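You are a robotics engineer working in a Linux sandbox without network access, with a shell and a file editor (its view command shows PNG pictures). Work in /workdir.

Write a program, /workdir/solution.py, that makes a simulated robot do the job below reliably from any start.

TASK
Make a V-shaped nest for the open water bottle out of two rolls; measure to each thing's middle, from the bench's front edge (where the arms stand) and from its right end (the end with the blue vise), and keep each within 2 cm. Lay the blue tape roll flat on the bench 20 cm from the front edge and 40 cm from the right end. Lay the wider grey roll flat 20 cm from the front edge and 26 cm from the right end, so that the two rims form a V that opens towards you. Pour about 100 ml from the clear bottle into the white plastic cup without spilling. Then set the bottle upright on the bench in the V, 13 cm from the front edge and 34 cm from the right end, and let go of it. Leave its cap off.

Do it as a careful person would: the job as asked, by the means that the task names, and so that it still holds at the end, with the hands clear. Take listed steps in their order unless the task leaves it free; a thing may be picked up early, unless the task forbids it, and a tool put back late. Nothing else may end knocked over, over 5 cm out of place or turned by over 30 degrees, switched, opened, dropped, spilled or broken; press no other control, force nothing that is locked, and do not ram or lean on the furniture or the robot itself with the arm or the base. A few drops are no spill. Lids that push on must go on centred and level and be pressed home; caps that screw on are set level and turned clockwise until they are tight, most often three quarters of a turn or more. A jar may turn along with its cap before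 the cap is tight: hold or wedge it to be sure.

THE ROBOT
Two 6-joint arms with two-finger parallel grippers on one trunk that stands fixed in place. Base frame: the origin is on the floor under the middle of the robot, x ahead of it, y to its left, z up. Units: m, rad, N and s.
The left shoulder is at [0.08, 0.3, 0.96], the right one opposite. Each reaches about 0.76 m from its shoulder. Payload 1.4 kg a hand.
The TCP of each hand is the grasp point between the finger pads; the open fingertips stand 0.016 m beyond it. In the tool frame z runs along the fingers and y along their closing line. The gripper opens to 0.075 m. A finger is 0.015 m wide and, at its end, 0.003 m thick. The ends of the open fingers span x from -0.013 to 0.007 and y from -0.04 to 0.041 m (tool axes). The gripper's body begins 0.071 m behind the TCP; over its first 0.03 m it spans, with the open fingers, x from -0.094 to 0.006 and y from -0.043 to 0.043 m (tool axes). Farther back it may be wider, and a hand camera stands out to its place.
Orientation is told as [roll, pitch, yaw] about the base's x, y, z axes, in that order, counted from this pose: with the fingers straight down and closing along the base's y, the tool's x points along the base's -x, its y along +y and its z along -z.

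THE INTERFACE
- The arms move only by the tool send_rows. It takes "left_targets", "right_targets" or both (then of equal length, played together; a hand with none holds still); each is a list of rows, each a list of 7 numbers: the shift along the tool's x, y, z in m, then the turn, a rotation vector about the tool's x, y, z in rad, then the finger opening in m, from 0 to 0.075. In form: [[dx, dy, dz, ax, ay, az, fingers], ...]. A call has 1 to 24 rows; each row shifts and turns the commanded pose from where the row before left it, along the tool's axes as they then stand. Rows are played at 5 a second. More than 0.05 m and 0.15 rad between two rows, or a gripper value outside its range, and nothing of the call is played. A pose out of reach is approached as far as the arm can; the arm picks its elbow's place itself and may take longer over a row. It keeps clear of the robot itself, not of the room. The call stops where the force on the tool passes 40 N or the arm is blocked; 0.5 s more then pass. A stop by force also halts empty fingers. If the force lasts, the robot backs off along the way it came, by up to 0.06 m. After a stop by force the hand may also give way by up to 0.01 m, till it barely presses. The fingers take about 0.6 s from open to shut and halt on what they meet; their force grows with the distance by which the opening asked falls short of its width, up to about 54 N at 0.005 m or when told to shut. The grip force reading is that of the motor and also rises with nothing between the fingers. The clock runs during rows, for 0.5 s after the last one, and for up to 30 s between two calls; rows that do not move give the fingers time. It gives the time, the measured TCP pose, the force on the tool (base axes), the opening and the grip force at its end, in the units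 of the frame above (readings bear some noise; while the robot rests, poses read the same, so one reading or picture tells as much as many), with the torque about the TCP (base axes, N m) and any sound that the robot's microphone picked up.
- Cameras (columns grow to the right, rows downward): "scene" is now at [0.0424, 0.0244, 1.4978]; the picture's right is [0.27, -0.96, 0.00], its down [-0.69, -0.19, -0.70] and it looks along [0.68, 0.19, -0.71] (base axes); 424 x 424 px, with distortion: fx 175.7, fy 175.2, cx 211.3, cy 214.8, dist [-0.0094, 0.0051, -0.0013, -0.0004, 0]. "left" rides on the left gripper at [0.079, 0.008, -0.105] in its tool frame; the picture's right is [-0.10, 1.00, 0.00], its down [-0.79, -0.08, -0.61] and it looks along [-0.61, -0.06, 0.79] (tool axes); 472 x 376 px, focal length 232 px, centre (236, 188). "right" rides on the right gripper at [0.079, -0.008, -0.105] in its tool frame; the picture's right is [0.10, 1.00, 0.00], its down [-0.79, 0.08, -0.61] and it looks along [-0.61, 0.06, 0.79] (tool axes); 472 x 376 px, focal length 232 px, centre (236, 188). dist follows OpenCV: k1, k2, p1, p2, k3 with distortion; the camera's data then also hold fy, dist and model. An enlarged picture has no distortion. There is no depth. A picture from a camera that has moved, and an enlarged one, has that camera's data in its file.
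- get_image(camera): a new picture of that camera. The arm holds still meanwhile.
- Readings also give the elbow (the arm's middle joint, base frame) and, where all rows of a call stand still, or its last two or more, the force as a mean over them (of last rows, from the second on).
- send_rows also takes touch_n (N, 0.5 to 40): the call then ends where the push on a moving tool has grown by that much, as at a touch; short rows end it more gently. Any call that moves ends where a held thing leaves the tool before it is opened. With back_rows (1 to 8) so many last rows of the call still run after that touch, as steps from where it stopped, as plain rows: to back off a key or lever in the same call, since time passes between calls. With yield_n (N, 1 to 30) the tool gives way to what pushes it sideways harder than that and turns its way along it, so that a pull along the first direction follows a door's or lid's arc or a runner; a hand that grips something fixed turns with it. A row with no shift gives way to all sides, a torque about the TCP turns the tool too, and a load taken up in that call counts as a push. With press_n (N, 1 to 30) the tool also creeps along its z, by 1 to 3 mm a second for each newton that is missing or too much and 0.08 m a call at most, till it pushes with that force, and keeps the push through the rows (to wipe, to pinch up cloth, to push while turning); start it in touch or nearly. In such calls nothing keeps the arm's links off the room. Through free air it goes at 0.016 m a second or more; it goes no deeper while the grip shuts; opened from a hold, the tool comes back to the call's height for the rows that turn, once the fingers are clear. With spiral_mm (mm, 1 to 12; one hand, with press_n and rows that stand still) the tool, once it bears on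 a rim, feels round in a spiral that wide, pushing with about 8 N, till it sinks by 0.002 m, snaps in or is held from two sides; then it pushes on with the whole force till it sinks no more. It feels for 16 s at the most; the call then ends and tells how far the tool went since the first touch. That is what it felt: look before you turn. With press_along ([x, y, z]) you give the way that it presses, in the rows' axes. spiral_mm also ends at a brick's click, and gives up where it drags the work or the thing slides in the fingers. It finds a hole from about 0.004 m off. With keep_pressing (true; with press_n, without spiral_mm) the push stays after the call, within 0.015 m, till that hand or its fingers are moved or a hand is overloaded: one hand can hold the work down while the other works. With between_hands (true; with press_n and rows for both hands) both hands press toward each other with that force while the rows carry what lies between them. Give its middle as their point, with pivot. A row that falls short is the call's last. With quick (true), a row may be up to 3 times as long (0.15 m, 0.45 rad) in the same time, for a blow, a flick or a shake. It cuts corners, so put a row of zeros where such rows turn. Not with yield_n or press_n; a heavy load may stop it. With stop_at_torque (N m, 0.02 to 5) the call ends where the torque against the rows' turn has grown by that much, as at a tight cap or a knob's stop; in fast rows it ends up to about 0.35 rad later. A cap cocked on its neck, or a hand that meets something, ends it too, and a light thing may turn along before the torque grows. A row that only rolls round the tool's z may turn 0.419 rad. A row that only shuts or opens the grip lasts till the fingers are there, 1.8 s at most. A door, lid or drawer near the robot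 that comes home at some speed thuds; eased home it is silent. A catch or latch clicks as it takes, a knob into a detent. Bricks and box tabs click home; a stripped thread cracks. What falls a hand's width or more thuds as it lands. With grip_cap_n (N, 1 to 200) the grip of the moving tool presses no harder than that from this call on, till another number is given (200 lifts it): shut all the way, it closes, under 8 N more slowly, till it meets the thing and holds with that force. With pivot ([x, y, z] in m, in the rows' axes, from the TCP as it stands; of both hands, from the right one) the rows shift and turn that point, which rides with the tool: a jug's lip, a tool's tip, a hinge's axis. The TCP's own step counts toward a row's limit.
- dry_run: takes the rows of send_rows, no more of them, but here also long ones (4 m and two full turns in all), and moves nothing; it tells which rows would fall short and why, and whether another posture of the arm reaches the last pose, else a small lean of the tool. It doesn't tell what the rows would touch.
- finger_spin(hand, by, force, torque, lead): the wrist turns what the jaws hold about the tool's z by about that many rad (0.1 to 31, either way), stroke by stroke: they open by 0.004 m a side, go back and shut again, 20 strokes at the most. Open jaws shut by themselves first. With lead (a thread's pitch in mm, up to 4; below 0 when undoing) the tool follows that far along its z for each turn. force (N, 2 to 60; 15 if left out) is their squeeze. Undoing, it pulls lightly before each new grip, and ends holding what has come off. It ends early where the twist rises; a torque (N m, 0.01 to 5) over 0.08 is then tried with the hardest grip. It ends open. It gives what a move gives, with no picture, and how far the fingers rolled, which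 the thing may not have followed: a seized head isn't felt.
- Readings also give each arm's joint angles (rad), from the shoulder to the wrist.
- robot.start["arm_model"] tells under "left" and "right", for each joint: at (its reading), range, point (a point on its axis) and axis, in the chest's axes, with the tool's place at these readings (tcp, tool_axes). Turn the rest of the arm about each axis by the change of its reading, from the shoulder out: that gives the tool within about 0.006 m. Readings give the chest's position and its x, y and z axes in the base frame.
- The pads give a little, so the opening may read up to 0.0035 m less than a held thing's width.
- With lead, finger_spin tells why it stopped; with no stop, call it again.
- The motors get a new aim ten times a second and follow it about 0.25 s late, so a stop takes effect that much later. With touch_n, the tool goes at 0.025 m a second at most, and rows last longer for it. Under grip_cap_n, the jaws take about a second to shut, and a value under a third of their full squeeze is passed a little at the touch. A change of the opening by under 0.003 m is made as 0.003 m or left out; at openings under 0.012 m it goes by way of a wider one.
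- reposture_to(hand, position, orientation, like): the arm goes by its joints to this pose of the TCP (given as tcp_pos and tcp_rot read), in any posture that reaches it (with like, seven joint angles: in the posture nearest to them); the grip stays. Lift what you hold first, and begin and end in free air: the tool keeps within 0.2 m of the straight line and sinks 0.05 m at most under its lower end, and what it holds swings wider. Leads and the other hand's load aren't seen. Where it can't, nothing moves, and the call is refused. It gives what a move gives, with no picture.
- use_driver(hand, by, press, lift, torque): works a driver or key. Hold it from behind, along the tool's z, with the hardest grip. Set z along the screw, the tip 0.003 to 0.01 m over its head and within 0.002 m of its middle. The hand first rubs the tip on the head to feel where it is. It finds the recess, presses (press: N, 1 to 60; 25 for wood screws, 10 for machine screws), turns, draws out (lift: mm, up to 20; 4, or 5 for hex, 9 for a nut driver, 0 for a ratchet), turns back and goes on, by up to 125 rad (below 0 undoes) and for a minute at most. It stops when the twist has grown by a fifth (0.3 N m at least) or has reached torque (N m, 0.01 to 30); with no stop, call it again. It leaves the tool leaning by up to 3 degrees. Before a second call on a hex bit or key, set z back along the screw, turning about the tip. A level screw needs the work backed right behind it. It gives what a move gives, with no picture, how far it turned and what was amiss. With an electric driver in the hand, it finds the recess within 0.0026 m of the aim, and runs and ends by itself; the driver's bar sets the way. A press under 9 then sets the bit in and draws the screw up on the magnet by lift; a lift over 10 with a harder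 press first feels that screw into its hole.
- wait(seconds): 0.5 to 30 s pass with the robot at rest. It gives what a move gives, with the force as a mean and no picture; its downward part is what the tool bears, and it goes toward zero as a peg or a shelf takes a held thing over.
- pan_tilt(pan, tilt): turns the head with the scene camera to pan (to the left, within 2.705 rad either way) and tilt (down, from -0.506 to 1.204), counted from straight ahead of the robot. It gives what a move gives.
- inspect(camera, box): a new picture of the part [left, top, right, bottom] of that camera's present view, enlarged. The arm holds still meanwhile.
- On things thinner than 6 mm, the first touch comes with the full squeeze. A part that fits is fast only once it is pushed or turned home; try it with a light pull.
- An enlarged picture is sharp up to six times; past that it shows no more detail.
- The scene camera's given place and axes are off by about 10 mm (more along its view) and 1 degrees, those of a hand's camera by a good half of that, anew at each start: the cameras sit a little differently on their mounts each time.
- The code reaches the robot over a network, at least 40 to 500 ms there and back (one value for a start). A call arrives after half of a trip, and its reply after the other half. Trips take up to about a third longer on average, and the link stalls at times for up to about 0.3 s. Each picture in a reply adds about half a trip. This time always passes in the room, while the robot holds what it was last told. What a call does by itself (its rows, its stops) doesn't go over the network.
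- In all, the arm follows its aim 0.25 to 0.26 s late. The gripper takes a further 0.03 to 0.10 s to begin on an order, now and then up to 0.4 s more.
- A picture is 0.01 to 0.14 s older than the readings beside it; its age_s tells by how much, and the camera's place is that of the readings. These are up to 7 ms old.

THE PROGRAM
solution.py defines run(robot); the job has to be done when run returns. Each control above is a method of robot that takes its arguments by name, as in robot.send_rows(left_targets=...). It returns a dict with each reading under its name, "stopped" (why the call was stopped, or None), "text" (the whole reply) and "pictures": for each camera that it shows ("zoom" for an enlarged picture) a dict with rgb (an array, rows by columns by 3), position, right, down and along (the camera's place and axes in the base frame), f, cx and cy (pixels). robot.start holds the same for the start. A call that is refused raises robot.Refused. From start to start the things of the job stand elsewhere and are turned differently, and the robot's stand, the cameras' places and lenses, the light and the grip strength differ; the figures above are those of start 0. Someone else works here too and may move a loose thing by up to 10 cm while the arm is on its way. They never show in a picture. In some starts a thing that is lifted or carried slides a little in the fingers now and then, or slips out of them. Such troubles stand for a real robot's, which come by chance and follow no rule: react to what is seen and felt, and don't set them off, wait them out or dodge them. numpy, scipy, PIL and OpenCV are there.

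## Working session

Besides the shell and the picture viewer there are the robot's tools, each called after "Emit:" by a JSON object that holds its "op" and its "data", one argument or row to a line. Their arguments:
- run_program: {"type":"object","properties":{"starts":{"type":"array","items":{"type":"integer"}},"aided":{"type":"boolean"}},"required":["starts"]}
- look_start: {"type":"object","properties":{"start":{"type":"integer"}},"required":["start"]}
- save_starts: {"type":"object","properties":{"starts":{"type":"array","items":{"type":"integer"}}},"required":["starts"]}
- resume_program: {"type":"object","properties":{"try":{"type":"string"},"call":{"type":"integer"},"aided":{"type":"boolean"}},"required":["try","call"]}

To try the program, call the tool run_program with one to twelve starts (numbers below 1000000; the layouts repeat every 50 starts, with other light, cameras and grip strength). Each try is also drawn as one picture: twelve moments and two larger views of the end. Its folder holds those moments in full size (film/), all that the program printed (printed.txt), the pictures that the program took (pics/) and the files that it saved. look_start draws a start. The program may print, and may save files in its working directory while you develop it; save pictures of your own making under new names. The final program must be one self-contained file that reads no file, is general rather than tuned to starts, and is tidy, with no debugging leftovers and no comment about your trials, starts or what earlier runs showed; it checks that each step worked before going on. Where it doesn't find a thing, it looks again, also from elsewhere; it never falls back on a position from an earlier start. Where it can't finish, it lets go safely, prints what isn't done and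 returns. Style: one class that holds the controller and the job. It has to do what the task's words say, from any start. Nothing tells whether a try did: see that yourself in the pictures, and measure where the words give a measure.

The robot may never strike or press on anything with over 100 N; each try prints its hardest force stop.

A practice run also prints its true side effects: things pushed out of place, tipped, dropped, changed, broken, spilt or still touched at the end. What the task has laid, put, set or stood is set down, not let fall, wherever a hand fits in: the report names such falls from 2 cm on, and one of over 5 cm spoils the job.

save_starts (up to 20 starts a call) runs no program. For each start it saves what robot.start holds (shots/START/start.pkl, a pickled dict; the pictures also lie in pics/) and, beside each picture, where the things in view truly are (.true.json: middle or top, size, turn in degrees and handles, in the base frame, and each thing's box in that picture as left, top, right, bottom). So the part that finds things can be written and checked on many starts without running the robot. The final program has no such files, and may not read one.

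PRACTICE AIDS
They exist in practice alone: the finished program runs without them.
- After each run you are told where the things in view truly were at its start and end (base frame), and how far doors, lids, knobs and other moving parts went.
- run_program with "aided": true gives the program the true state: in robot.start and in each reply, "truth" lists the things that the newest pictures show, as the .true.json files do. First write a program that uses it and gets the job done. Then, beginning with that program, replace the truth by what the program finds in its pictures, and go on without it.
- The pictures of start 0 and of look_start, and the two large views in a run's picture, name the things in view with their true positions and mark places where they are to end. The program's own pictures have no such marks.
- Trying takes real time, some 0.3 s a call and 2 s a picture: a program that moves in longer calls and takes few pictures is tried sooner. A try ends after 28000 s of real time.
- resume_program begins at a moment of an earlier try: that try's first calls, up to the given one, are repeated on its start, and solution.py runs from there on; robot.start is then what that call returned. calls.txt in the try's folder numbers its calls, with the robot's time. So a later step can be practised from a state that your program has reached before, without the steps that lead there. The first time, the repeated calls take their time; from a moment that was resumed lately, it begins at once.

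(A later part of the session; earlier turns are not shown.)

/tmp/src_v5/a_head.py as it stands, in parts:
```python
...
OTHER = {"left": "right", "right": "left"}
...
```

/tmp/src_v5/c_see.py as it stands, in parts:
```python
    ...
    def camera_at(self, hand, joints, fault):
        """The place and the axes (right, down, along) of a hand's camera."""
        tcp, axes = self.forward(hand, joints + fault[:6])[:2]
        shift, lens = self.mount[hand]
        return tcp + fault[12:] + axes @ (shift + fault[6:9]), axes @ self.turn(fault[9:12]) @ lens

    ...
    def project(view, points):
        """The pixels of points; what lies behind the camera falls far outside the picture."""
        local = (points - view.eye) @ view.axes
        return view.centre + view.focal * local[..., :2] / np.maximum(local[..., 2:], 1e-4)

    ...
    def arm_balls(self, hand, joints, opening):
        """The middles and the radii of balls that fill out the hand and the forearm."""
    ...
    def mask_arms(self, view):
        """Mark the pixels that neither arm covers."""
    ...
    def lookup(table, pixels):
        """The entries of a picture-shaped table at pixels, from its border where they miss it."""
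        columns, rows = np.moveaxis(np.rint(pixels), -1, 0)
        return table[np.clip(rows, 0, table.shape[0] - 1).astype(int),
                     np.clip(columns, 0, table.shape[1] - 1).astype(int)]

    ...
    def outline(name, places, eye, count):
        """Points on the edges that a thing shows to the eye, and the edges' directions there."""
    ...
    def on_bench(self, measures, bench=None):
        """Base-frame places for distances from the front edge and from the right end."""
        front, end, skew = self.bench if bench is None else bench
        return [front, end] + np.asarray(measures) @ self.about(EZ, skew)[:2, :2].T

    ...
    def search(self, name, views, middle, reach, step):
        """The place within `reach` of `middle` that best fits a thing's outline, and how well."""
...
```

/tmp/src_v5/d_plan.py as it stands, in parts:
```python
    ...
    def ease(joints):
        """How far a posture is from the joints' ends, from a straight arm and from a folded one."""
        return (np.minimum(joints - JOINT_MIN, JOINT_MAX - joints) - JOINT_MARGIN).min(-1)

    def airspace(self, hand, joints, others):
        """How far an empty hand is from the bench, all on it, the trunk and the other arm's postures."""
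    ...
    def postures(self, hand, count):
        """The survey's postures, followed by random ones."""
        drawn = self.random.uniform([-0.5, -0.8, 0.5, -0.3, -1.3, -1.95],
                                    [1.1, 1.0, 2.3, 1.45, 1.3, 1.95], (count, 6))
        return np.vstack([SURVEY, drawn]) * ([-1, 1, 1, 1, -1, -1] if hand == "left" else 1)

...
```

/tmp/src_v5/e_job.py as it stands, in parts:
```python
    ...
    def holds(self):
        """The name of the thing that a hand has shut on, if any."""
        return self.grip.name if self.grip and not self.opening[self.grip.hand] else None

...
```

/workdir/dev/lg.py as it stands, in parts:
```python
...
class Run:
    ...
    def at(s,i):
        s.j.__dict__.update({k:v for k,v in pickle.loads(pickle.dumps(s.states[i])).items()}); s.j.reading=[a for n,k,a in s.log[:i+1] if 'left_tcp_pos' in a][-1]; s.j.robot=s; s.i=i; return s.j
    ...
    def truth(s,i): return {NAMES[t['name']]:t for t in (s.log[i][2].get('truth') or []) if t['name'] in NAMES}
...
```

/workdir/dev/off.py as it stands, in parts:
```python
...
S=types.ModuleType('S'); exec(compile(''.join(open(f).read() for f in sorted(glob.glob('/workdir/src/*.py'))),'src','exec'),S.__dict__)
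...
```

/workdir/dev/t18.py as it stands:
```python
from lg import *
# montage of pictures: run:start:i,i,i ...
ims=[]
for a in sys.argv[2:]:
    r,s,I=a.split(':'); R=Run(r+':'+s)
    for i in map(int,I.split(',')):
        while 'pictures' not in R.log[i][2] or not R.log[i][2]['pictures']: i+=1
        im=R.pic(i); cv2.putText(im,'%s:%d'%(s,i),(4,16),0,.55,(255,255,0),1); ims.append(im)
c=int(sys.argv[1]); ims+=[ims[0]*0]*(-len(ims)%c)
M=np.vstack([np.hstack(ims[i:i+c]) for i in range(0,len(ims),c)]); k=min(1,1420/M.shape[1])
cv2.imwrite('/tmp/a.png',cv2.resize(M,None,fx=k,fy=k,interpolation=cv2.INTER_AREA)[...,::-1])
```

View /tmp/a.png

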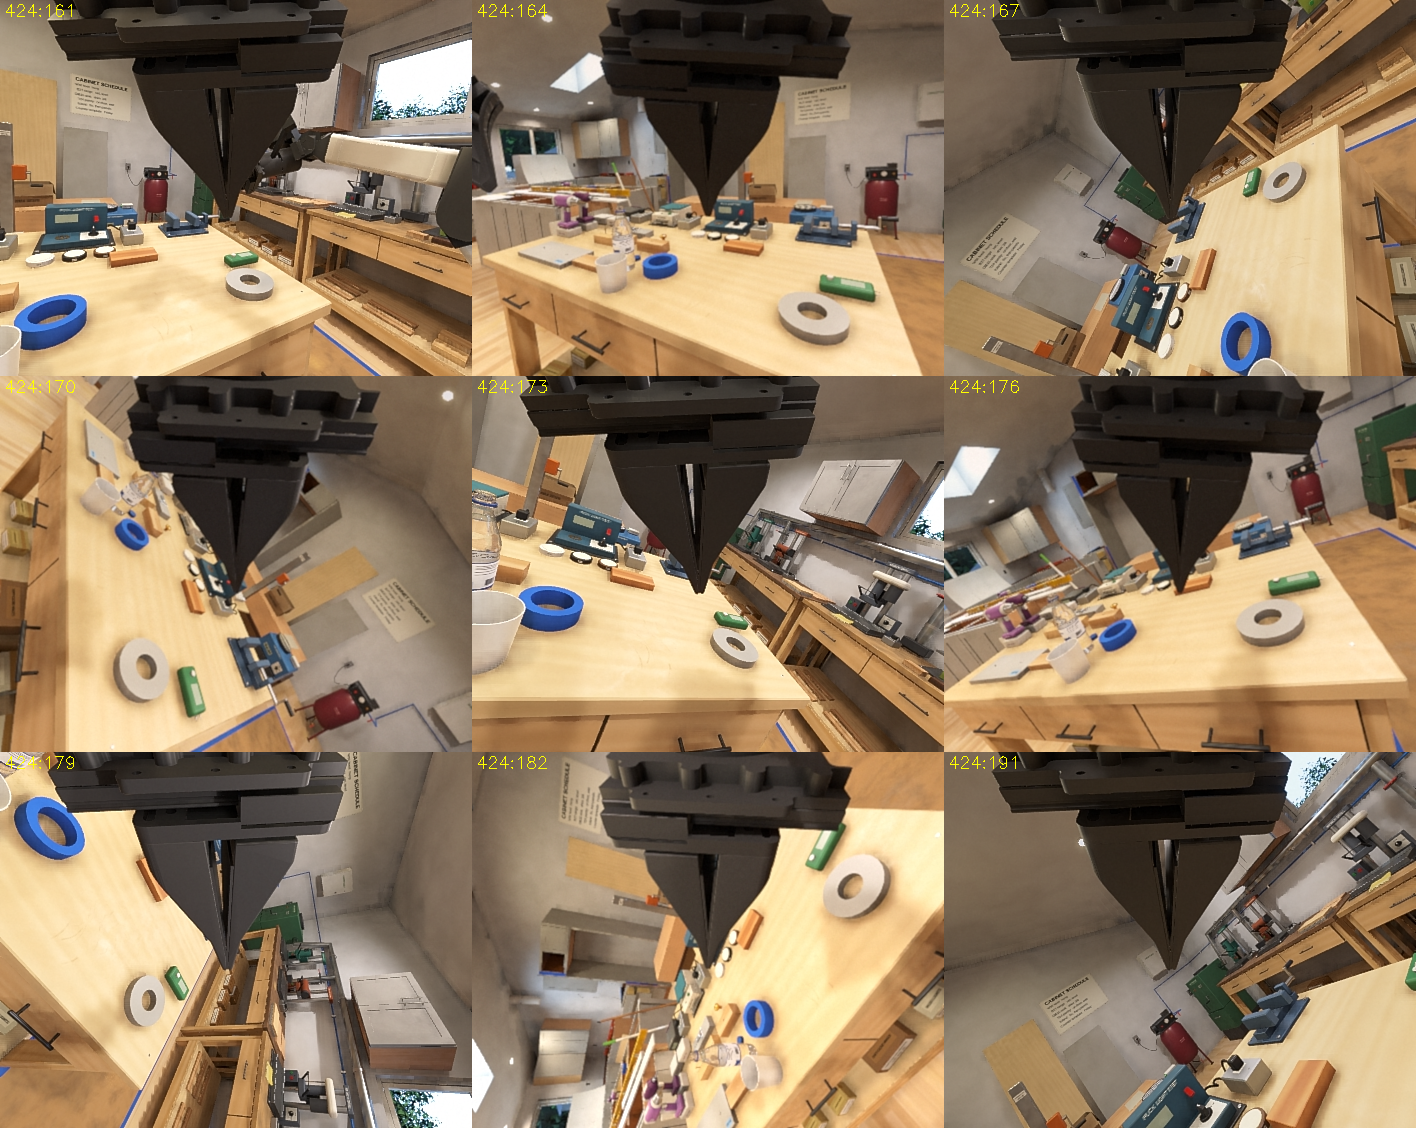

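```bash
cd /workdir; export PYTHONPATH=dev:$PYTHONPATH OMP_NUM_THREADS=1 OPENBLAS_NUM_THREADS=1; grep " find " runs/024_start*/notes.txt runs/018_start*/notes.txt | awk '{t["bottle"]=.38;t["tape"]=.55;t["grey"]=.52;t["cup"]=.35; if($4>2 && $5<t[$3]+.1) print}' | sed 's/runs.//;s/.notes.txt//'; echo; grep -B1 TROUBLE runs/024_start*/notes.txt | sed 's/runs.//;s/.notes.txt//' | grep -v '^--' | cut -c1-140
```

```text
024_start424:103 find bottle 4 0.4711 [162.4,746.8]
024_start424:170 find bottle 4 0.3276 [163.4,749.8]
024_start424:182 find bottle 8 0.3613 [162.4,746.8]
024_start424:194 find bottle 12 0.3719 [163.4,746.8]
024_start426:428 find tape 4 0.5819 [208.9,402.0]
024_start429:142 find bottle 4 0.4793 [38.4,783.2]
018_start209:539 find tape 4 0.5378 [207.1,404.0]
018_start209:551 find tape 8 0.5542 [204.1,404.0]
018_start240:170 find bottle 4 0.4628 [167.2,750.0]
018_start240:231 find bottle 4 0.4638 [167.2,750.0]
018_start240:288 find bottle 4 0.4644 [167.2,750.0]
018_start240:499 find tape 4 0.578 [208.9,397.0]
018_start313:276 find bottle 4 0.468 [88.5,733.2]

024_start404-272 confirm right grey 0.2217 0.8989 [-4.0,-6.0]
024_start404:272 TROUBLE the grey is not where it was
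024_start407-208 confirm right bottle 0.188 0.371 [-2.0,12.0]
024_start407:208 TROUBLE the bottle is not where it was
024_start410-88 confirm right tape 0.1569 0.8948 [-4.0,14.0]
024_start410:88 TROUBLE the tape is not where it was
024_start415-221 confirm left grey 0.08739 0.3406 [8.0,12.0]
024_start415:221 TROUBLE the grey is not where it was
024_start416-263 confirm right grey 0.01653 0.8305 [-4.0,6.0]
024_start416:263 TROUBLE the grey is not where it was
024_start434-44 confirm right tape 0.3696 0.9157 [-14.0,14.0]
024_start434:44 TROUBLE the tape is not where it was
024_start435-164 confirm left bottle 0.1458 0.2434 [-14.0,8.0]
024_start435:164 TROUBLE the bottle is not where it was
```

```bash
cd /workdir; export PYTHONPATH=dev:$PYTHONPATH OMP_NUM_THREADS=1 OPENBLAS_NUM_THREADS=1; cat > /tmp/q.py <<'E'
from lg import *
for s,i,n in ((404,272,'grey'),(407,208,'bottle'),(410,88,'tape'),(415,221,'grey'),(416,263,'grey'),(434,44,'tape'),(435,164,'bottle')):
    R=Run('024:%d'%s); seq=[(k,R.truth(k)[n]['centre'][:2]) for k in range(i-25,i+12) if n in R.truth(k)]
    j=R.at(i); ch=[seq[0]]+[b for a,b in zip(seq,seq[1:]) if a[1]!=b[1]]
    print(s,i,n,'grip',j.grip and j.grip.name,j.holds(),ch)
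E
python /tmp/q.py; python dev/t18.py 3 024:407:208 024:415:221 024:435:164
```

```text
404 272 grey grip grey None [(247, [0.621, -0.253]), (271, [0.575, -0.264]), (272, [0.566, -0.267])]
407 208 bottle grip tape tape [(183, [0.548, 0.331])]
410 88 tape grip tape None [(63, [0.576, 0.304]), (87, [0.635, 0.245])]
415 221 grey grip grey None [(196, [0.532, -0.111]), (220, [0.492, -0.156]), (221, [0.466, -0.185])]
416 263 grey grip grey None [(238, [0.543, -0.146]), (262, [0.539, -0.218]), (263, [0.539, -0.219])]
434 44 tape grip bottle bottle [(19, [0.576, 0.239]), (38, [0.551, 0.28]), (39, [0.549, 0.284])]
435 164 bottle grip bottle None [(139, [0.421, -0.168])]
```

View /tmp/a.png

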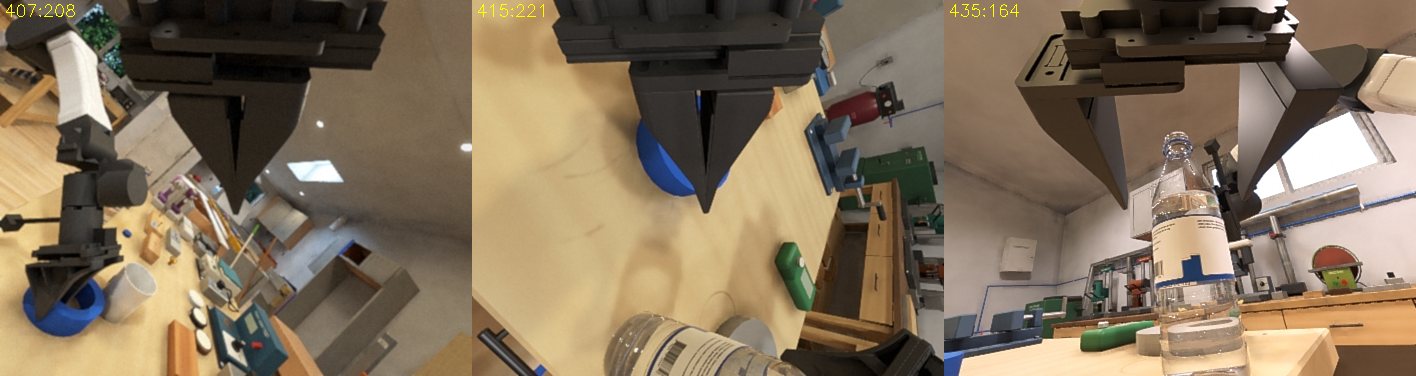

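```bash
cd /workdir; export PYTHONPATH=dev:$PYTHONPATH OMP_NUM_THREADS=1 OPENBLAS_NUM_THREADS=1; cat > /tmp/q.py <<'E'
from lg import *
R=Run('024:424'); j=R.at(158)
for h in S.HANDS:
    P=j.postures(h,0); O=j.postures(S.OTHER[h],0)
    for k,q in enumerate(P):
        eye,ax=j.camera_at(h,q,j.fault[h]); m,r=j.arm_balls(h,q,S.OPEN)
        print(h,k,'air %.3f'%j.airspace(h,q,O[k]),'trunk %.3f'%(np.linalg.norm(m[:,:2],axis=1)-.17-r).min(),'low %.3f'%((m[:,2]-r).min()-.86),'maxx %.3f'%(m[:,0]+r).max(),'eye',eye,'along',ax[:,2])
print(j.bench)
import collections
c=collections.Counter()
for d in glob.glob('runs/024_start*')+glob.glob('runs/018_start*'):
    for l in open(d+'/notes.txt'):
        w=l.split()
        if w[1]=='find' and w[2]=='bottle': c[w[3]]+=1
print(c)
E
python /tmp/q.py; ls dev; sed -n 1,40p dev/t37.py
```

```text
left 0 air 0.096 trunk 0.096 low 0.263 maxx 0.381 eye [0.2   0.25  1.189] along [ 0.852 -0.474 -0.223]
left 1 air 0.061 trunk 0.061 low 0.311 maxx 0.321 eye [0.153 0.22  1.223] along [ 0.827 -0.545 -0.134]
left 2 air 0.092 trunk 0.092 low 0.319 maxx 0.384 eye [0.246 0.346 1.309] along [ 0.779 -0.562 -0.276]
left 3 air 0.023 trunk 0.023 low 0.318 maxx 0.379 eye [0.306 0.231 1.357] along [ 0.304 -0.317 -0.898]
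left 4 air 0.104 trunk 0.141 low 0.277 maxx 0.678 eye [0.541 0.328 1.161] along [ 0.83  -0.538  0.148]
left 5 air 0.111 trunk 0.111 low 0.323 maxx 0.437 eye [0.252 0.195 1.356] along [ 0.811 -0.473 -0.344]
left 6 air 0.037 trunk 0.037 low 0.322 maxx 0.319 eye [0.163 0.166 1.48 ] along [ 0.897 -0.127 -0.424]
right 0 air 0.093 trunk 0.093 low 0.264 maxx 0.373 eye [ 0.186 -0.252  1.192] along [ 0.883  0.396 -0.252]
right 1 air 0.059 trunk 0.059 low 0.311 maxx 0.313 eye [ 0.139 -0.223  1.225] along [ 0.874  0.469 -0.127]
right 2 air 0.086 trunk 0.086 low 0.318 maxx 0.371 eye [ 0.224 -0.351  1.316] along [ 0.832  0.494 -0.252]
right 3 air 0.012 trunk 0.012 low 0.317 maxx 0.373 eye [ 0.288 -0.235  1.375] along [ 0.373  0.297 -0.879]
right 4 air 0.135 trunk 0.135 low 0.277 maxx 0.667 eye [ 0.521 -0.333  1.161] along [0.872 0.462 0.163]
right 5 air 0.106 trunk 0.106 low 0.321 maxx 0.434 eye [ 0.242 -0.19   1.356] along [ 0.828  0.4   -0.392]
right 6 air 0.034 trunk 0.034 low 0.321 maxx 0.312 eye [ 0.154 -0.161  1.483] along [ 0.892  0.056 -0.448]
[ 0.475 -0.353 -0.006]
Counter({'4': 132, '5': 31, '12': 25, '2': 21, '8': 2})
ba.py
ba2.py
ba3.py
base.py
brief.py
build.sh
chk.py
e100.pkl
e101.pkl
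e102.pkl
e103.pkl
e104.pkl
e105.pkl
e106.pkl
e108.pkl
e109.pkl
e111.pkl
ed.py
final.py
kin.py
lg.py
lg2.py
meas.py
mont.py
nt.sh
off.py
ov.py
p1.py
p2.py
p3.py
p4.py
p5.py
plot.py
poses.pkl
rec.py
sim.py
t.py
t1.py
t10.py
t11.py
t12.py
t13.py
t14.py
t15.py
t16.py
t17.py
t18.py
t19.py
t2.py
t20.py
t21.py
t22.py
t23.py
t24.py
t25.py
t26.py
t27.py
t28.py
t29.py
t3.py
t30.py
t31.py
t32.py
t33.py
t34.py
t35.py
t36.py
t37.py
t38.py
t39.py
t4.py
t40.py
t41.py
t42.py
t43.py
t44.py
t45.py
t46.py
t47.py
t48.py
t49.py
t5.py
t50.py
t6.py
t7.py
t8.py
t9.py
t_survey.py
tips.py
tr0.pkl
tr3.pkl
tr4.pkl
true0.pkl
true3.pkl
true4.pkl
vp.py
from t36 import *
def one(f):
    j,V,sg,tips=load(f); s=int(f.split('start')[1][:-4]); T=truth(s%50); c=T.pop('corner')-[.004,0]; o=[]; t=time.time()
    for name in ('bottle','grey','tape','cup'):
        places=j.on_bench((0.2,0.44))+np.stack(np.meshgrid(np.arange(-.19,.19,.007),np.arange(-.42,.42,.007),indexing='ij'),-1)
        tot=w=0
        for v in V[2:]:
            fit,seen=j.agreement(v,*j.outline(name,places,v.eye,24),(name,)); tot=tot+fit.mean(-1); w=w+seen.mean(-1)
        sc=tot/np.maximum(w,.4*12); d=np.linalg.norm(places-j.on_bench(T[name]-c),axis=-1)
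        for n,p in j.place.items(): sc*=np.linalg.norm(places-p,axis=-1)>S.RADIUS[n]+S.RADIUS[name]-.015
        a=places[np.unravel_index((sc*(d<.025)).argmax(),sc.shape)]; b=places[np.unravel_index((sc*(d>.04)).argmax(),sc.shape)]
        a,sa=j.search(name,V[2:],a,.012,.002); j.place[name]=a
        o.append('%s %.2f/%.2f %.2f @%s'%(name[0],sc[d<.025].max(),sc[d>.04].max(),sa,(j.measures(b)*1e3).round().astype(int).tolist()))
    return '%d '%(s)+' | '.join(o)
if __name__=='__main__':
    from multiprocessing import Pool
    with Pool(2) as P:
        for l in P.imap(one,sorted(glob.glob('/tmp/sv_*.pkl'))): print(l,flush=True)
```

```bash
cd /workdir; grep -E "MOVE|POUR|TROUBLE|places|miss" runs/024_start429/notes.txt | cut -c1-130; cat runs/024_start429/printed.txt | tail
```

```text
23 places bottle=[70.6,530.2] tape=[199.6,623.5] grey=[142.1,129.0] cup=[173.5,465.3]
23 MOVE bottle left [0.0,80.0] 0 [70.6,530.2,46.0,790.0] 0.3576
64 miss [2.4,-1.8] [0.9,0.1] 0.008
83 places bottle=[44.2,792.8] tape=[200.4,623.2] grey=[142.2,128.9] cup=[173.8,465.0]
83 MOVE cup left [0.0,52.0] 0.038 [173.8,465.0,46.0,410.0] 0.298
123 miss [-3.7,3.6] [2.6,-1.2] 0.008
142 places bottle=[44.2,792.4] tape=[200.4,623.2] grey=[142.3,128.8] cup=[50.4,407.8]
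142 MOVE tape left [0.0,57.0] 0.045 [200.4,623.2,206.0,399.1] 1.65
186 miss [-23.5,-11.8] [4.2,-0.1] 0.005
197 miss [16.3,10.2] [-1.8,-1.4] 0.005
208 miss [-18.3,-10.3] [2.7,-0.6] 0.005
217 miss [7.9,3.7] [-2.4,-0.6] 0.005
228 miss [-4.4,-0.6] [0.8,-0.3] 0.005
247 places bottle=[44.6,793.2] tape=[202.3,384.2] grey=[142.3,128.9] cup=[51.1,407.5]
247 MOVE grey right [-12.0,47.0] -0.048 [142.3,128.9,196.0,250.1] 1.236
287 miss [0.6,-0.0] [1.2,1.0] 0.005
306 places bottle=[44.5,792.3] tape=[202.2,383.7] grey=[197.5,249.9] cup=[51.1,406.9]
306 MOVE grey right [-12.0,47.0] -0.048 [197.5,249.9,196.1,250.0] 1.172
346 miss [-3.8,1.3] [0.6,-0.0] 0.005
365 places bottle=[44.5,792.8] tape=[202.3,383.8] grey=[201.2,248.9] cup=[51.2,407.1]
365 MOVE grey right [-24.0,47.0] -0.048 [201.2,248.9,196.1,250.0] 1.615
407 miss [0.3,3.9] [-0.5,1.6] 0.005
426 places bottle=[44.4,792.6] tape=[202.1,383.8] grey=[195.9,248.1] cup=[51.6,407.2]
426 MOVE cup left [0.0,45.0] -0.038 [51.6,407.2,167.3,482.9] 0.3649
467 miss [-8.7,-4.1] [4.5,-1.9] 0.005
476 miss [1.7,0.3] [2.2,-0.9] 0.005
495 places bottle=[44.1,792.3] tape=[202.4,384.1] grey=[195.8,248.0] cup=[164.5,478.7]
495 MOVE cup left [0.0,52.0] 0.038 [164.5,478.7,167.1,483.3] 0.1357
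531 miss [-2.8,1.6] [1.5,0.3] 0.005
550 places bottle=[44.6,792.7] tape=[202.5,384.3] grey=[196.0,248.3] cup=[169.5,481.7]
550 POUR left [0.0,80.0] 1 True
685 miss [0.4,0.3] [-0.2,-0.2] 0.005
704 places bottle=[121.3,331.9] tape=[202.5,383.9] grey=[196.0,247.5] cup=[169.6,481.8]
704 MOVE bottle right [0.0,80.0] 0 [121.3,331.9,120.7,334.6] 0.001296
739 miss [0.0,1.1] [0.8,0.5] 0.005
758 places bottle=[123.0,334.7] tape=[202.5,384.1] grey=[195.8,247.6] cup=[169.6,481.7]
758 MOVE bottle right [0.0,80.0] 0 [123.0,334.7,120.6,334.7] 0.001431
791 miss [-1.7,4.3] [-0.3,-1.5] 0.005
810 places bottle=[123.0,332.4] tape=[202.5,384.1] grey=[195.9,247.8] cup=[169.4,481.8]
Poured about 106 ml.
The tape is 16 mm from its mark.
The grey is 13 mm from its mark.
The bottle is 10 mm from its mark.
The job is done.
```

```bash
cd /workdir; export PYTHONPATH=dev:$PYTHONPATH OMP_NUM_THREADS=1 OPENBLAS_NUM_THREADS=1; cat dev/lg2.py | head -20; python dev/lg2.py 024:429 tape 160 240 | cut -c1-150; awk '$1>=142 && $1<=240' runs/024_start429/notes.txt | grep -E "confirm.* tape|watch|touch|post|station|sight" | cut -c1-120
```

```text
from lg import *
R=Run(sys.argv[1]); name=sys.argv[2]
for i in range(int(sys.argv[3]),int(sys.argv[4])+1):
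    n,k,r=R.log[i]; j=R.at(i); t=R.truth(i).get(name); t=(t['centre'],t['tilt'],t.get('turn')) if t else ''
    if n in('send_rows','wait'):
        for h in [h for h in S.HANDS if h+'_targets' in k] or ([j.grip.hand] if j.grip else []):
            p,A=j.pose_at(h,j.joints(h)); pa,Aa=j.pose_at(h,j.aim[h])
            print(i,'%.1f'%r['clock'],h[0],len(k.get(h+'_targets',[])),(p*1e3).round().astype(int),'err',((p-pa)*1e3).round().astype(int),'w %.4f'%r[h+'_gripper_width'],'g',r[h+'_finger_force'],'F',np.round(r[h+'_force']).astype(int),(r['stopped'] or '')[:70],r.get('sound') or '')
    else: print(i,n,k.get('camera'),t)
160 get_image left ([0.67, 0.27, 0.878], 0, None)
161 324.6 l 6 [684 323 898] err [ 0 -1 -8] w 0.0250 g 29.6 F [ 0  0 -3]  
162 326.2 l 2 [684 324 902] err [ 0  0 -4] w 0.0247 g 31.4 F [ 3  0 -4]  
163 get_image left ([0.673, 0.27, 0.884], 6, None)
164 get_image right ([0.673, 0.27, 0.884], 6, None)
165 328.8 l 5 [684 283 904] err [-1  2 -2] w 0.0243 g 29.9 F [-5  1 -2]  
166 330.6 l 5 [687 243 910] err [-1  3  4] w 0.0240 g 27.8 F [-6  1 -1]  
167 332.2 l 2 [694 231 908] err [2 0 2] w 0.0240 g 32.1 F [-6  1 -1]  
168 get_image right ([0.68, 0.179, 0.889], 12, None)
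169 334.5 l 5 [702 194 908] err [ 1 -1  3] w 0.0238 g 31.4 F [-8  1 -1]  
170 336.2 l 5 [703 160 909] err [0 0 3] w 0.0238 g 31.9 F [-8  2 -1]  
171 337.3 l 2 [705 152 909] err [2 0 3] w 0.0238 g 31.2 F [-8  2  0]  
172 get_image right ([0.686, 0.101, 0.889], 12, None)
173 339.7 l 5 [706 121 909] err [ 1 -1  3] w 0.0236 g 31.9 F [-3  1  0]  
174 341.4 l 5 [710 100 909] err [4 0 4] w 0.0236 g 30.8 F [-8  4 -1]  
175 342.6 l 2 [710  99 909] err [3 2 3] w 0.0236 g 30.8 F [2 0 1]  
176 get_image left ([0.688, 0.049, 0.89], 12, None)
177 344.2 l 3 [712  98 908] err [5 2 7] w 0.0235 g 29.3 F [4 0 2]  
178 345.3 l 2 [712  98 907] err [5 1 6] w 0.0233 g 29.0 F [3 0 4]  
179 346.4 l 2 [711  98 907] err [4 1 6] w 0.0233 g 28.7 F [-3  2  3]  
180 347.5 l 2 [710  97 907] err [3 0 6] w 0.0233 g 29.5 F [1 1 3]  
181 348.6 l 2 [710  97 907] err [3 0 6] w 0.0233 g 28.8 F [0 2 2]  
182 350.1 l 4 [710  97 906] err [ 3  0 14] w 0.0233 g 28.6 F [-8  5  4]  
183 351.7 l 4 [711  96 905] err [ 4  0 16] w 0.0233 g 28.9 F [-5  3  5]  
184 353.2 l 4 [711  96 905] err [ 4  0 19] w 0.0233 g 29.2 F [-5  4  7]  
185 get_image right ([0.689, 0.046, 0.889], 12, None)
186 inspect right ([0.689, 0.046, 0.889], 12, None)
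187 355.7 l 4 [698  92 906] err [-9 -4 -9] w 0.0233 g 28.5 F [ 6 -1  0]  
188 357.5 l 3 [684  83 906] err [-2 -1 -8] w 0.0230 g 31.8 F [ 9 -2  2]  
189 358.7 l 2 [684  83 907] err [-2 -1 -7] w 0.0230 g 32.3 F [ 6 -1  0]  
190 359.8 l 2 [684  83 907] err [-2 -1 -7] w 0.0230 g 31.5 F [ 3 -2  0]  
191 360.9 l 2 [683  84 907] err [-2 -1 -7] w 0.0230 g 32.1 F [ 3 -1 -1]  
192 362.0 l 2 [683  84 907] err [-2 -1 -6] w 0.0230 g 31.4 F [ 0 -1 -3]  
193 363.5 l 4 [684  83 907] err [-2 -1  2] w 0.0230 g 31.3 F [2 0 1]  
194 365.1 l 4 [684  83 906] err [-2 -1  4] w 0.0230 g 31.1 F [-4  2  1]  
195 366.4 l 3 [684  83 906] err [-2 -1  8] w 0.0230 g 31.1 F [ 4 -1  3]  
196 get_image right ([0.66, 0.032, 0.888], 11, None)
197 inspect right ([0.66, 0.032, 0.888], 11, None)
198 368.9 l 4 [680  84 910] err [-6  0 -6] w 0.0228 g 30.8 F [-1  1 -4]  
199 370.2 l 3 [693  95 916] err [-7  0  0] w 0.0228 g 30.4 F [-4  0  1]  
200 371.4 l 2 [698  96 908] err [-3  2 -7] w 0.0228 g 30.5 F [-8  2 -1]  
201 372.5 l 2 [700  95 911] err [ 0  1 -4] w 0.0228 g 30.0 F [-4  1 -1]  
202 373.6 l 2 [700  95 912] err [ 0  0 -3] w 0.0228 g 30.2 F [-6  2 -2]  
203 374.7 l 2 [703  94 917] err [ 2 -1  2] w 0.0228 g 30.3 F [ 2 -1  1]  
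204 376.2 l 4 [703  94 914] err [ 3 -1  7] w 0.0228 g 30.4 F [ 2 -1 -1]  
205 377.5 l 3 [703  94 910] err [3 0 6] w 0.0228 g 30.3 F [ 6 -1  0]  
206 378.9 l 3 [703  94 909] err [ 3 -1  9] w 0.0228 g 30.7 F [ 0 -1  2]  
207 get_image right ([0.681, 0.04, 0.891], 14, None)
208 inspect right ([0.681, 0.04, 0.891], 14, None)
209 381.5 l 4 [703  93 925] err [ 2 -2  6] w 0.0228 g 29.7 F [ 4 -1 -1]  
210 382.8 l 3 [685  82 915] err [ 1 -2 -4] w 0.0228 g 29.9 F [ 8 -2 -1]  
211 383.9 l 2 [685  82 915] err [ 1 -1 -3] w 0.0228 g 29.4 F [ 5 -1 -2]  
212 385.0 l 2 [684  83 918] err [ 0 -1  0] w 0.0228 g 30.0 F [ 8 -2 -1]  
213 386.5 l 4 [683  82 913] err [-1 -1  3] w 0.0228 g 30.0 F [ 5 -1 -1]  
214 387.8 l 3 [682  83 909] err [-3 -1  3] w 0.0228 g 29.8 F [1 0 0]  
215 389.4 l 4 [682  83 909] err [-2 -1  6] w 0.0228 g 30.0 F [0 1 1]  
216 get_image right ([0.659, 0.032, 0.89], 13, None)
217 inspect right ([0.659, 0.032, 0.89], 13, None)
218 391.9 l 4 [683  82 921] err [-1 -2  2] w 0.0228 g 29.7 F [ 1  0 -3]  
219 393.2 l 3 [693  88 936] err [ 2  0 17] w 0.0228 g 29.3 F [0 0 1]  
220 394.3 l 2 [691  87 915] err [ 0  0 -3] w 0.0228 g 30.1 F [ 3 -2  0]  
221 395.4 l 2 [690  87 913] err [-1  0 -5] w 0.0228 g 29.8 F [-3  0 -2]  
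222 396.6 l 2 [690  88 913] err [-1  1 -5] w 0.0228 g 29.7 F [-3  0 -1]  
223 397.7 l 2 [690  88 913] err [-1  1 -5] w 0.0228 g 29.8 F [-2  0 -2]  
224 399.2 l 4 [691  88 910] err [0 1 1] w 0.0226 g 30.1 F [ 6 -3  0]  
225 400.7 l 4 [691  86 909] err [ 1 -1  3] w 0.0226 g 29.8 F [0 0 0]  
226 402.0 l 3 [692  87 909] err [1 0 6] w 0.0226 g 30.1 F [ 4 -1  2]  
227 get_image right ([0.668, 0.033, 0.891], 14, None)
228 inspect right ([0.668, 0.033, 0.891], 14, None)
229 404.2 l 2 [692  86 909] err [ 0 -1  0] w 0.0226 g 29.6 F [-3  1  0]  
230 406.4 l 6 [692  87 909] err [0 0 0] w 0.0496 g 0.1 F [-4  2  0]  
231 407.7 l 3 [692  88 919] err [ 0  1 -6] w 0.0496 g 0.0 F [-1  0 -2]  
232 409.0 l 3 [692  86 939] err [ 0 -1 -2] w 0.0496 g 0.1 F [-1  0 -3]  
233 410.3 l 3 [692  86 955] err [ 0  0 -1] w 0.0496 g 0.0 F [ 2  1 -2]  
234 411.4 l 2 [693  86 963] err [ 1 -1 -1] w 0.0496 g 0.1 F [-1  0 -3]  
235 413.3 l 6 [655 103 969] err [ 0  0 -5] w 0.0496 g 0.2 F [ 7 -2  0]  
236 415.6 l 6 [564 166 995] err [ 4 -1 -1] w 0.0000 g 0.0 F [ 7 -2  1]  
237 419.3 l 15 [ 256  161 1200] err [ 1  0 -2] w 0.0000 g 0.0 F [0 1 2]  
238 get_image left ([0.672, 0.033, 0.878], 0, None)
239 422.1 r 7 [ 402 -109 1158] err [-5 -2 -1] w 0.0000 g 35.7 F [-2 -3 -5]  
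240 424.6 r 9 [ 251 -155 1206] err [-3 -1 -2] w 0.0000 g 36.1 F [ 2 -2  0]  
142 station right 3685 0.5837 0.3584
145 confirm right tape 0.9124 0.9088 [-2.0,0.0]
145 post [3.2,-1.7,-3.7]
148 confirm right tape 0.8948 0.8919 [0.0,-2.0]
149 confirm left tape 0.9332 0.9203 [-6.0,-4.0]
149 sight tape [-7.3,-2.9] [-1.2,0.8,-2.8]
152 confirm left tape 0.941 0.941 [0.0,0.0]
152 sight tape [-1.0,1.1] [-0.5,2.8,0.1]
155 confirm left tape 0.8606 0.8606 [0.0,0.0]
155 sight tape [-0.5,0.4] [-0.2,1.1,-0.2]
184 touch 0.006 [4.2,-0.1,19.0]
185 confirm right tape 0.6596 0 [24.0,12.0]
186 watch tape=[229.6,410.8]
195 touch 0.006 [-1.8,-1.4,7.5]
196 confirm right tape 0.5874 0 [-16.0,-10.0]
197 watch tape=[189.6,389.0]
206 touch 0.006 [2.7,-0.6,9.0]
207 confirm right tape 0.5824 0 [18.0,10.0]
208 watch tape=[224.3,409.3]
215 touch 0.006 [-2.4,-0.6,5.9]
216 confirm right tape 0.5568 0 [-8.0,-4.0]
217 watch tape=[198.0,395.5]
226 touch 0.006 [0.8,-0.3,6.2]
227 confirm right tape 0.5702 0 [4.0,0.0]
228 watch tape=[210.4,399.7]
```

```bash
cd /workdir; export PYTHONPATH=dev:$PYTHONPATH OMP_NUM_THREADS=1 OPENBLAS_NUM_THREADS=1; cat > dev/t51.py <<'E'
# every set-down: pitch, rise of the hand at the touch, true tilt, the watcher's score, and its error against the next look
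from lg import *
import re
for d in sorted(sum([glob.glob('runs/%s_start*'%a) for a in sys.argv[1:]],[])):
    R=Run(d); cur=None
    for l in open(d+'/notes.txt'):
        w=l.split(); i=int(w[0])
        if w[1] in('MOVE','POUR'): cur=dict(name=w[2] if w[1]=='MOVE' else 'bottle',t=[],off=None)
        if cur is None: continue
        if w[1]=='arrived': cur['i0']=i+3
        if w[1]=='confirm' and w[3]==cur['name']: sc=float(w[4])
        if w[1]=='watch' and w[2].startswith(cur['name']): est=np.array(eval(w[2].split('=')[1]))
        if w[1]=='miss':
            j=R.at(i); g=j.grip; T=R.truth(i).get(cur['name'],{})
            cur['t'].append('%+.0f/%s/%.2f/%.0f'%((g.offset[2]-R.at(cur['i0']+2).grip.offset[2])*1e3,T.get('tilt'),sc,np.linalg.norm(eval(w[2])))); cur['p']=np.degrees(g.pitch); cur['est']=est
        if w[1]=='places' and cur['t']:
            p=np.array(eval(re.search(cur['name']+r'=(\S+)',l).group(1))); e=np.linalg.norm(p-cur['est'])
            if e>5 or len(cur['t'])>2: print(d[-3:],cur['name'],'%.0f'%cur['p'],' '.join(cur['t']),'err %.0f'%e)
            cur=None
E
python dev/t51.py 024 018
```

```text
200 tape 42 +1/1/0.85/13 +1/1/0.87/1 +1/1/0.87/1 +1/1/0.87/2 +1/1/0.87/2 err 3
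200 grey 40 +2/0/0.83/1 +2/0/0.84/2 +1/0/0.86/1 +2/1/0.86/2 +2/0/0.87/2 err 0
200 cup 52 +1/2/0.72/6 +0/2/0.72/2 +1/2/0.67/2 +0/2/0.72/3 +1/2/0.71/4 err 6
200 tape 42 +0/1/0.87/8 +0/1/0.87/1 +2/1/0.87/2 -0/1/0.87/1 +0/1/0.87/4 err 2
200 tape 42 +0/1/0.83/2 +0/1/0.86/4 +0/1/0.85/1 -0/1/0.86/2 +0/1/0.86/1 err 3
200 cup 58 +2/1/0.65/10 +6/1/0.68/6 +5/2/0.66/0 err 7
200 cup 52 +0/2/0.70/13 +0/2/0.63/1 err 5
200 tape 42 -0/1/0.85/2 +1/1/0.85/2 -0/1/0.87/3 +1/1/0.84/4 +0/1/0.84/2 err 4
200 cup 52 +0/1/0.63/8 +1/2/0.67/2 +0/2/0.69/1 +0/2/0.69/3 +0/1/0.67/4 err 5
200 cup 52 +0/2/0.73/9 +1/1/0.74/5 +1/2/0.74/4 +1/1/0.68/3 +0/1/0.69/2 err 6
200 tape 42 -0/0/0.88/3 -0/0/0.90/0 err 6
200 tape 42 -0/0/0.89/3 -0/0/0.90/3 +1/0/0.92/4 +0/0/0.92/2 +0/0/0.89/1 err 3
200 tape 42 +0/0/0.85/6 -0/0/0.86/2 +1/0/0.88/4 +0/0/0.85/2 +0/0/0.86/1 err 4
209 grey 47 +10/7/0.59/13 +12/7/0.61/5 +15/7/0.56/0 err 12
209 bottle 80 +4/1/0.80/1 err 6
211 grey 40 +1/0/0.80/3 +1/0/0.77/2 +1/0/0.78/2 +4/0/0.76/3 +1/0/0.78/3 err 2
230 cup 76 +0/2/0.66/3 +3/3/0.60/4 +9/3/0.64/10 +12/3/0.66/3 +12/3/0.63/4 err 18
230 tape 48 +2/1/0.92/4 +2/1/0.90/3 +2/1/0.91/4 +2/1/0.91/2 +1/1/0.91/1 err 3
230 grey 47 +4/3/0.74/2 +5/3/0.73/2 +4/2/0.74/1 err 2
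240 cup 45 +1/2/0.55/8 err 6
301 tape 48 +9/8/0.77/7 +9/7/0.83/2 err 12
302 bottle 80 +5/2/0.55/11 +5/1/0.51/10 +4/0/0.54/7 err 4
312 bottle 80 -2/0/0.72/6 err 6
312 cup 70 +1/2/0.61/4 err 7
312 tape 53 +2/1/0.91/7 +3/1/0.89/6 +2/1/0.90/3 err 2
312 bottle 80 +2/1/0.65/12 +3/1/0.68/6 +2/1/0.67/4 err 1
317 tape 53 +9/7/0.81/6 +11/7/0.75/5 +11/7/0.77/3 err 15
317 bottle 80 +10/2/0.75/8 +11/1/0.73/6 +10/0/0.80/2 err 3
322 cup 45 +1/3/0.57/8 err 8
322 grey 47 +2/0/0.81/10 +2/0/0.82/1 err 7
404 tape 57 +2/1/0.93/5 +2/0/0.88/3 +2/1/0.92/3 +2/0/0.88/2 err 2
404 bottle 80 +2/1/0.76/9 +3/1/0.78/6 +2/0/0.80/4 err 3
407 cup 64 +1/2/0.68/8 +2/3/0.66/3 +2/2/0.68/3 +2/2/0.69/2 err 8
407 tape 48 +0/1/0.88/6 +1/0/0.87/2 +1/0/0.86/1 err 3
407 grey 40 -0/0/0.69/3 +0/0/0.73/3 -0/0/0.73/3 +0/0/0.70/2 -0/0/0.71/1 err 3
410 cup 45 +2/2/0.66/2 err 5
416 cup 45 +1/1/0.70/6 -0/1/0.63/6 +0/1/0.68/1 err 3
416 tape 42 +1/0/0.89/6 +1/0/0.91/2 err 6
426 bottle 80 +2/1/0.76/8 +3/2/0.80/7 +3/1/0.78/6 +3/2/0.77/7 +3/2/0.77/3 err 2
429 tape 57 +13/12/0.66/26 +15/11/0.59/19 +17/14/0.58/21 +17/13/0.56/9 +18/14/0.57/4 err 17
434 cup 45 +4/4/0.68/7 +6/2/0.66/5 +4/3/0.61/3 err 3
```

```bash
cd /workdir; export PYTHONPATH=dev:$PYTHONPATH OMP_NUM_THREADS=1 OPENBLAS_NUM_THREADS=1; cat > /tmp/q.py <<'E'
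from lg import *
ims=[]
for run in ('024:424','024:435','024:404'):
    R=Run(run); j=R.at(24)
    for h in S.HANDS:
        for q in ([-0.10,-0.26,1.30,1.42,0.0,0.0],[-0.15,-0.15,1.20,1.42,-0.05,0.0]):
            q=np.array(q)*([-1,1,1,1,-1,-1] if h=='left' else 1)
            v=types.SimpleNamespace(hand=h,focal=232,centre=np.array([236,188.]),image=np.zeros((376,472,3)),arms={h:(q,0.0)}); v.eye,v.axes=j.camera_at(h,q,j.fault[h]); j.mask_arms(v)
            print(run,h,q,'air %.3f'%j.airspace(h,q,j.postures(S.OTHER[h],0)[6]),'ease %.2f'%j.ease(q),v.eye,v.axes[:,2])
            for f in (.05,.25):
                print('   ',f,''.join('%d'%min(9,10*j.lookup(v.free,j.project(v,j.outline('bottle',j.on_bench((f,e)),v.eye,24)[0])).mean()) for e in np.arange(.05,.95,.05)))
E
python /tmp/q.py
```

```text
024:424 left [ 0.1  -0.26  1.3   1.42 -0.   -0.  ] air 0.084 ease 0.05 [0.193 0.322 1.213] [ 0.979 -0.025 -0.2  ]
    0.05 000026999999999999
    0.25 369999999999889999
024:424 left [ 0.15 -0.15  1.2   1.42  0.05 -0.  ] air 0.088 ease 0.05 [0.22  0.336 1.217] [ 0.975  0.063 -0.214]
    0.05 000000269999999888
    0.25 000399999999998999
024:424 right [-0.1  -0.26  1.3   1.42  0.    0.  ] air 0.084 ease 0.05 [ 0.179 -0.324  1.213] [ 0.976 -0.057 -0.21 ]
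    0.05 999999620000000000
    0.25 999999999950000000
024:424 right [-0.15 -0.15  1.2   1.42 -0.05  0.  ] air 0.088 ease 0.05 [ 0.205 -0.337  1.217] [ 0.965 -0.144 -0.22 ]
    0.05 999973000000000000
    0.25 999999983000000000
024:435 left [ 0.1  -0.26  1.3   1.42 -0.   -0.  ] air 0.085 ease 0.05 [0.171 0.326 1.211] [ 0.983  0.057 -0.176]
    0.05 000000002455555555
    0.25 000026999999999999
024:435 left [ 0.15 -0.15  1.2   1.42  0.05 -0.  ] air 0.088 ease 0.05 [0.197 0.339 1.216] [ 0.972  0.146 -0.186]
    0.05 000000000023333344
    0.25 000000059999999999
024:435 right [-0.1  -0.26  1.3   1.42  0.    0.  ] air 0.086 ease 0.05 [ 0.19  -0.314  1.21 ] [ 0.969 -0.067 -0.238]
    0.05 655664200000000000
    0.25 899999999510000000
024:435 right [-0.15 -0.15  1.2   1.42 -0.05  0.  ] air 0.090 ease 0.05 [ 0.217 -0.327  1.215] [ 0.957 -0.154 -0.247]
    0.05 433320000000000000
    0.25 999999950000000000
024:404 left [ 0.1  -0.26  1.3   1.42 -0.   -0.  ] air 0.083 ease 0.05 [0.177 0.323 1.203] [ 0.985 -0.01  -0.171]
    0.05 000005999999999999
    0.25 159999999999999999
024:404 left [ 0.15 -0.15  1.2   1.42  0.05 -0.  ] air 0.086 ease 0.05 [0.203 0.337 1.208] [ 0.98   0.078 -0.184]
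    0.05 000000059888888888
    0.25 000379999999999999
024:404 right [-0.1  -0.26  1.3   1.42  0.    0.  ] air 0.085 ease 0.05 [ 0.18  -0.318  1.207] [ 0.94  -0.038 -0.338]
    0.05 999999941000000000
    0.25 799999999973000000
024:404 right [-0.15 -0.15  1.2   1.42 -0.05  0.  ] air 0.090 ease 0.05 [ 0.207 -0.33   1.212] [ 0.929 -0.124 -0.349]
    0.05 999995200000000000
    0.25 999999996200000000
```

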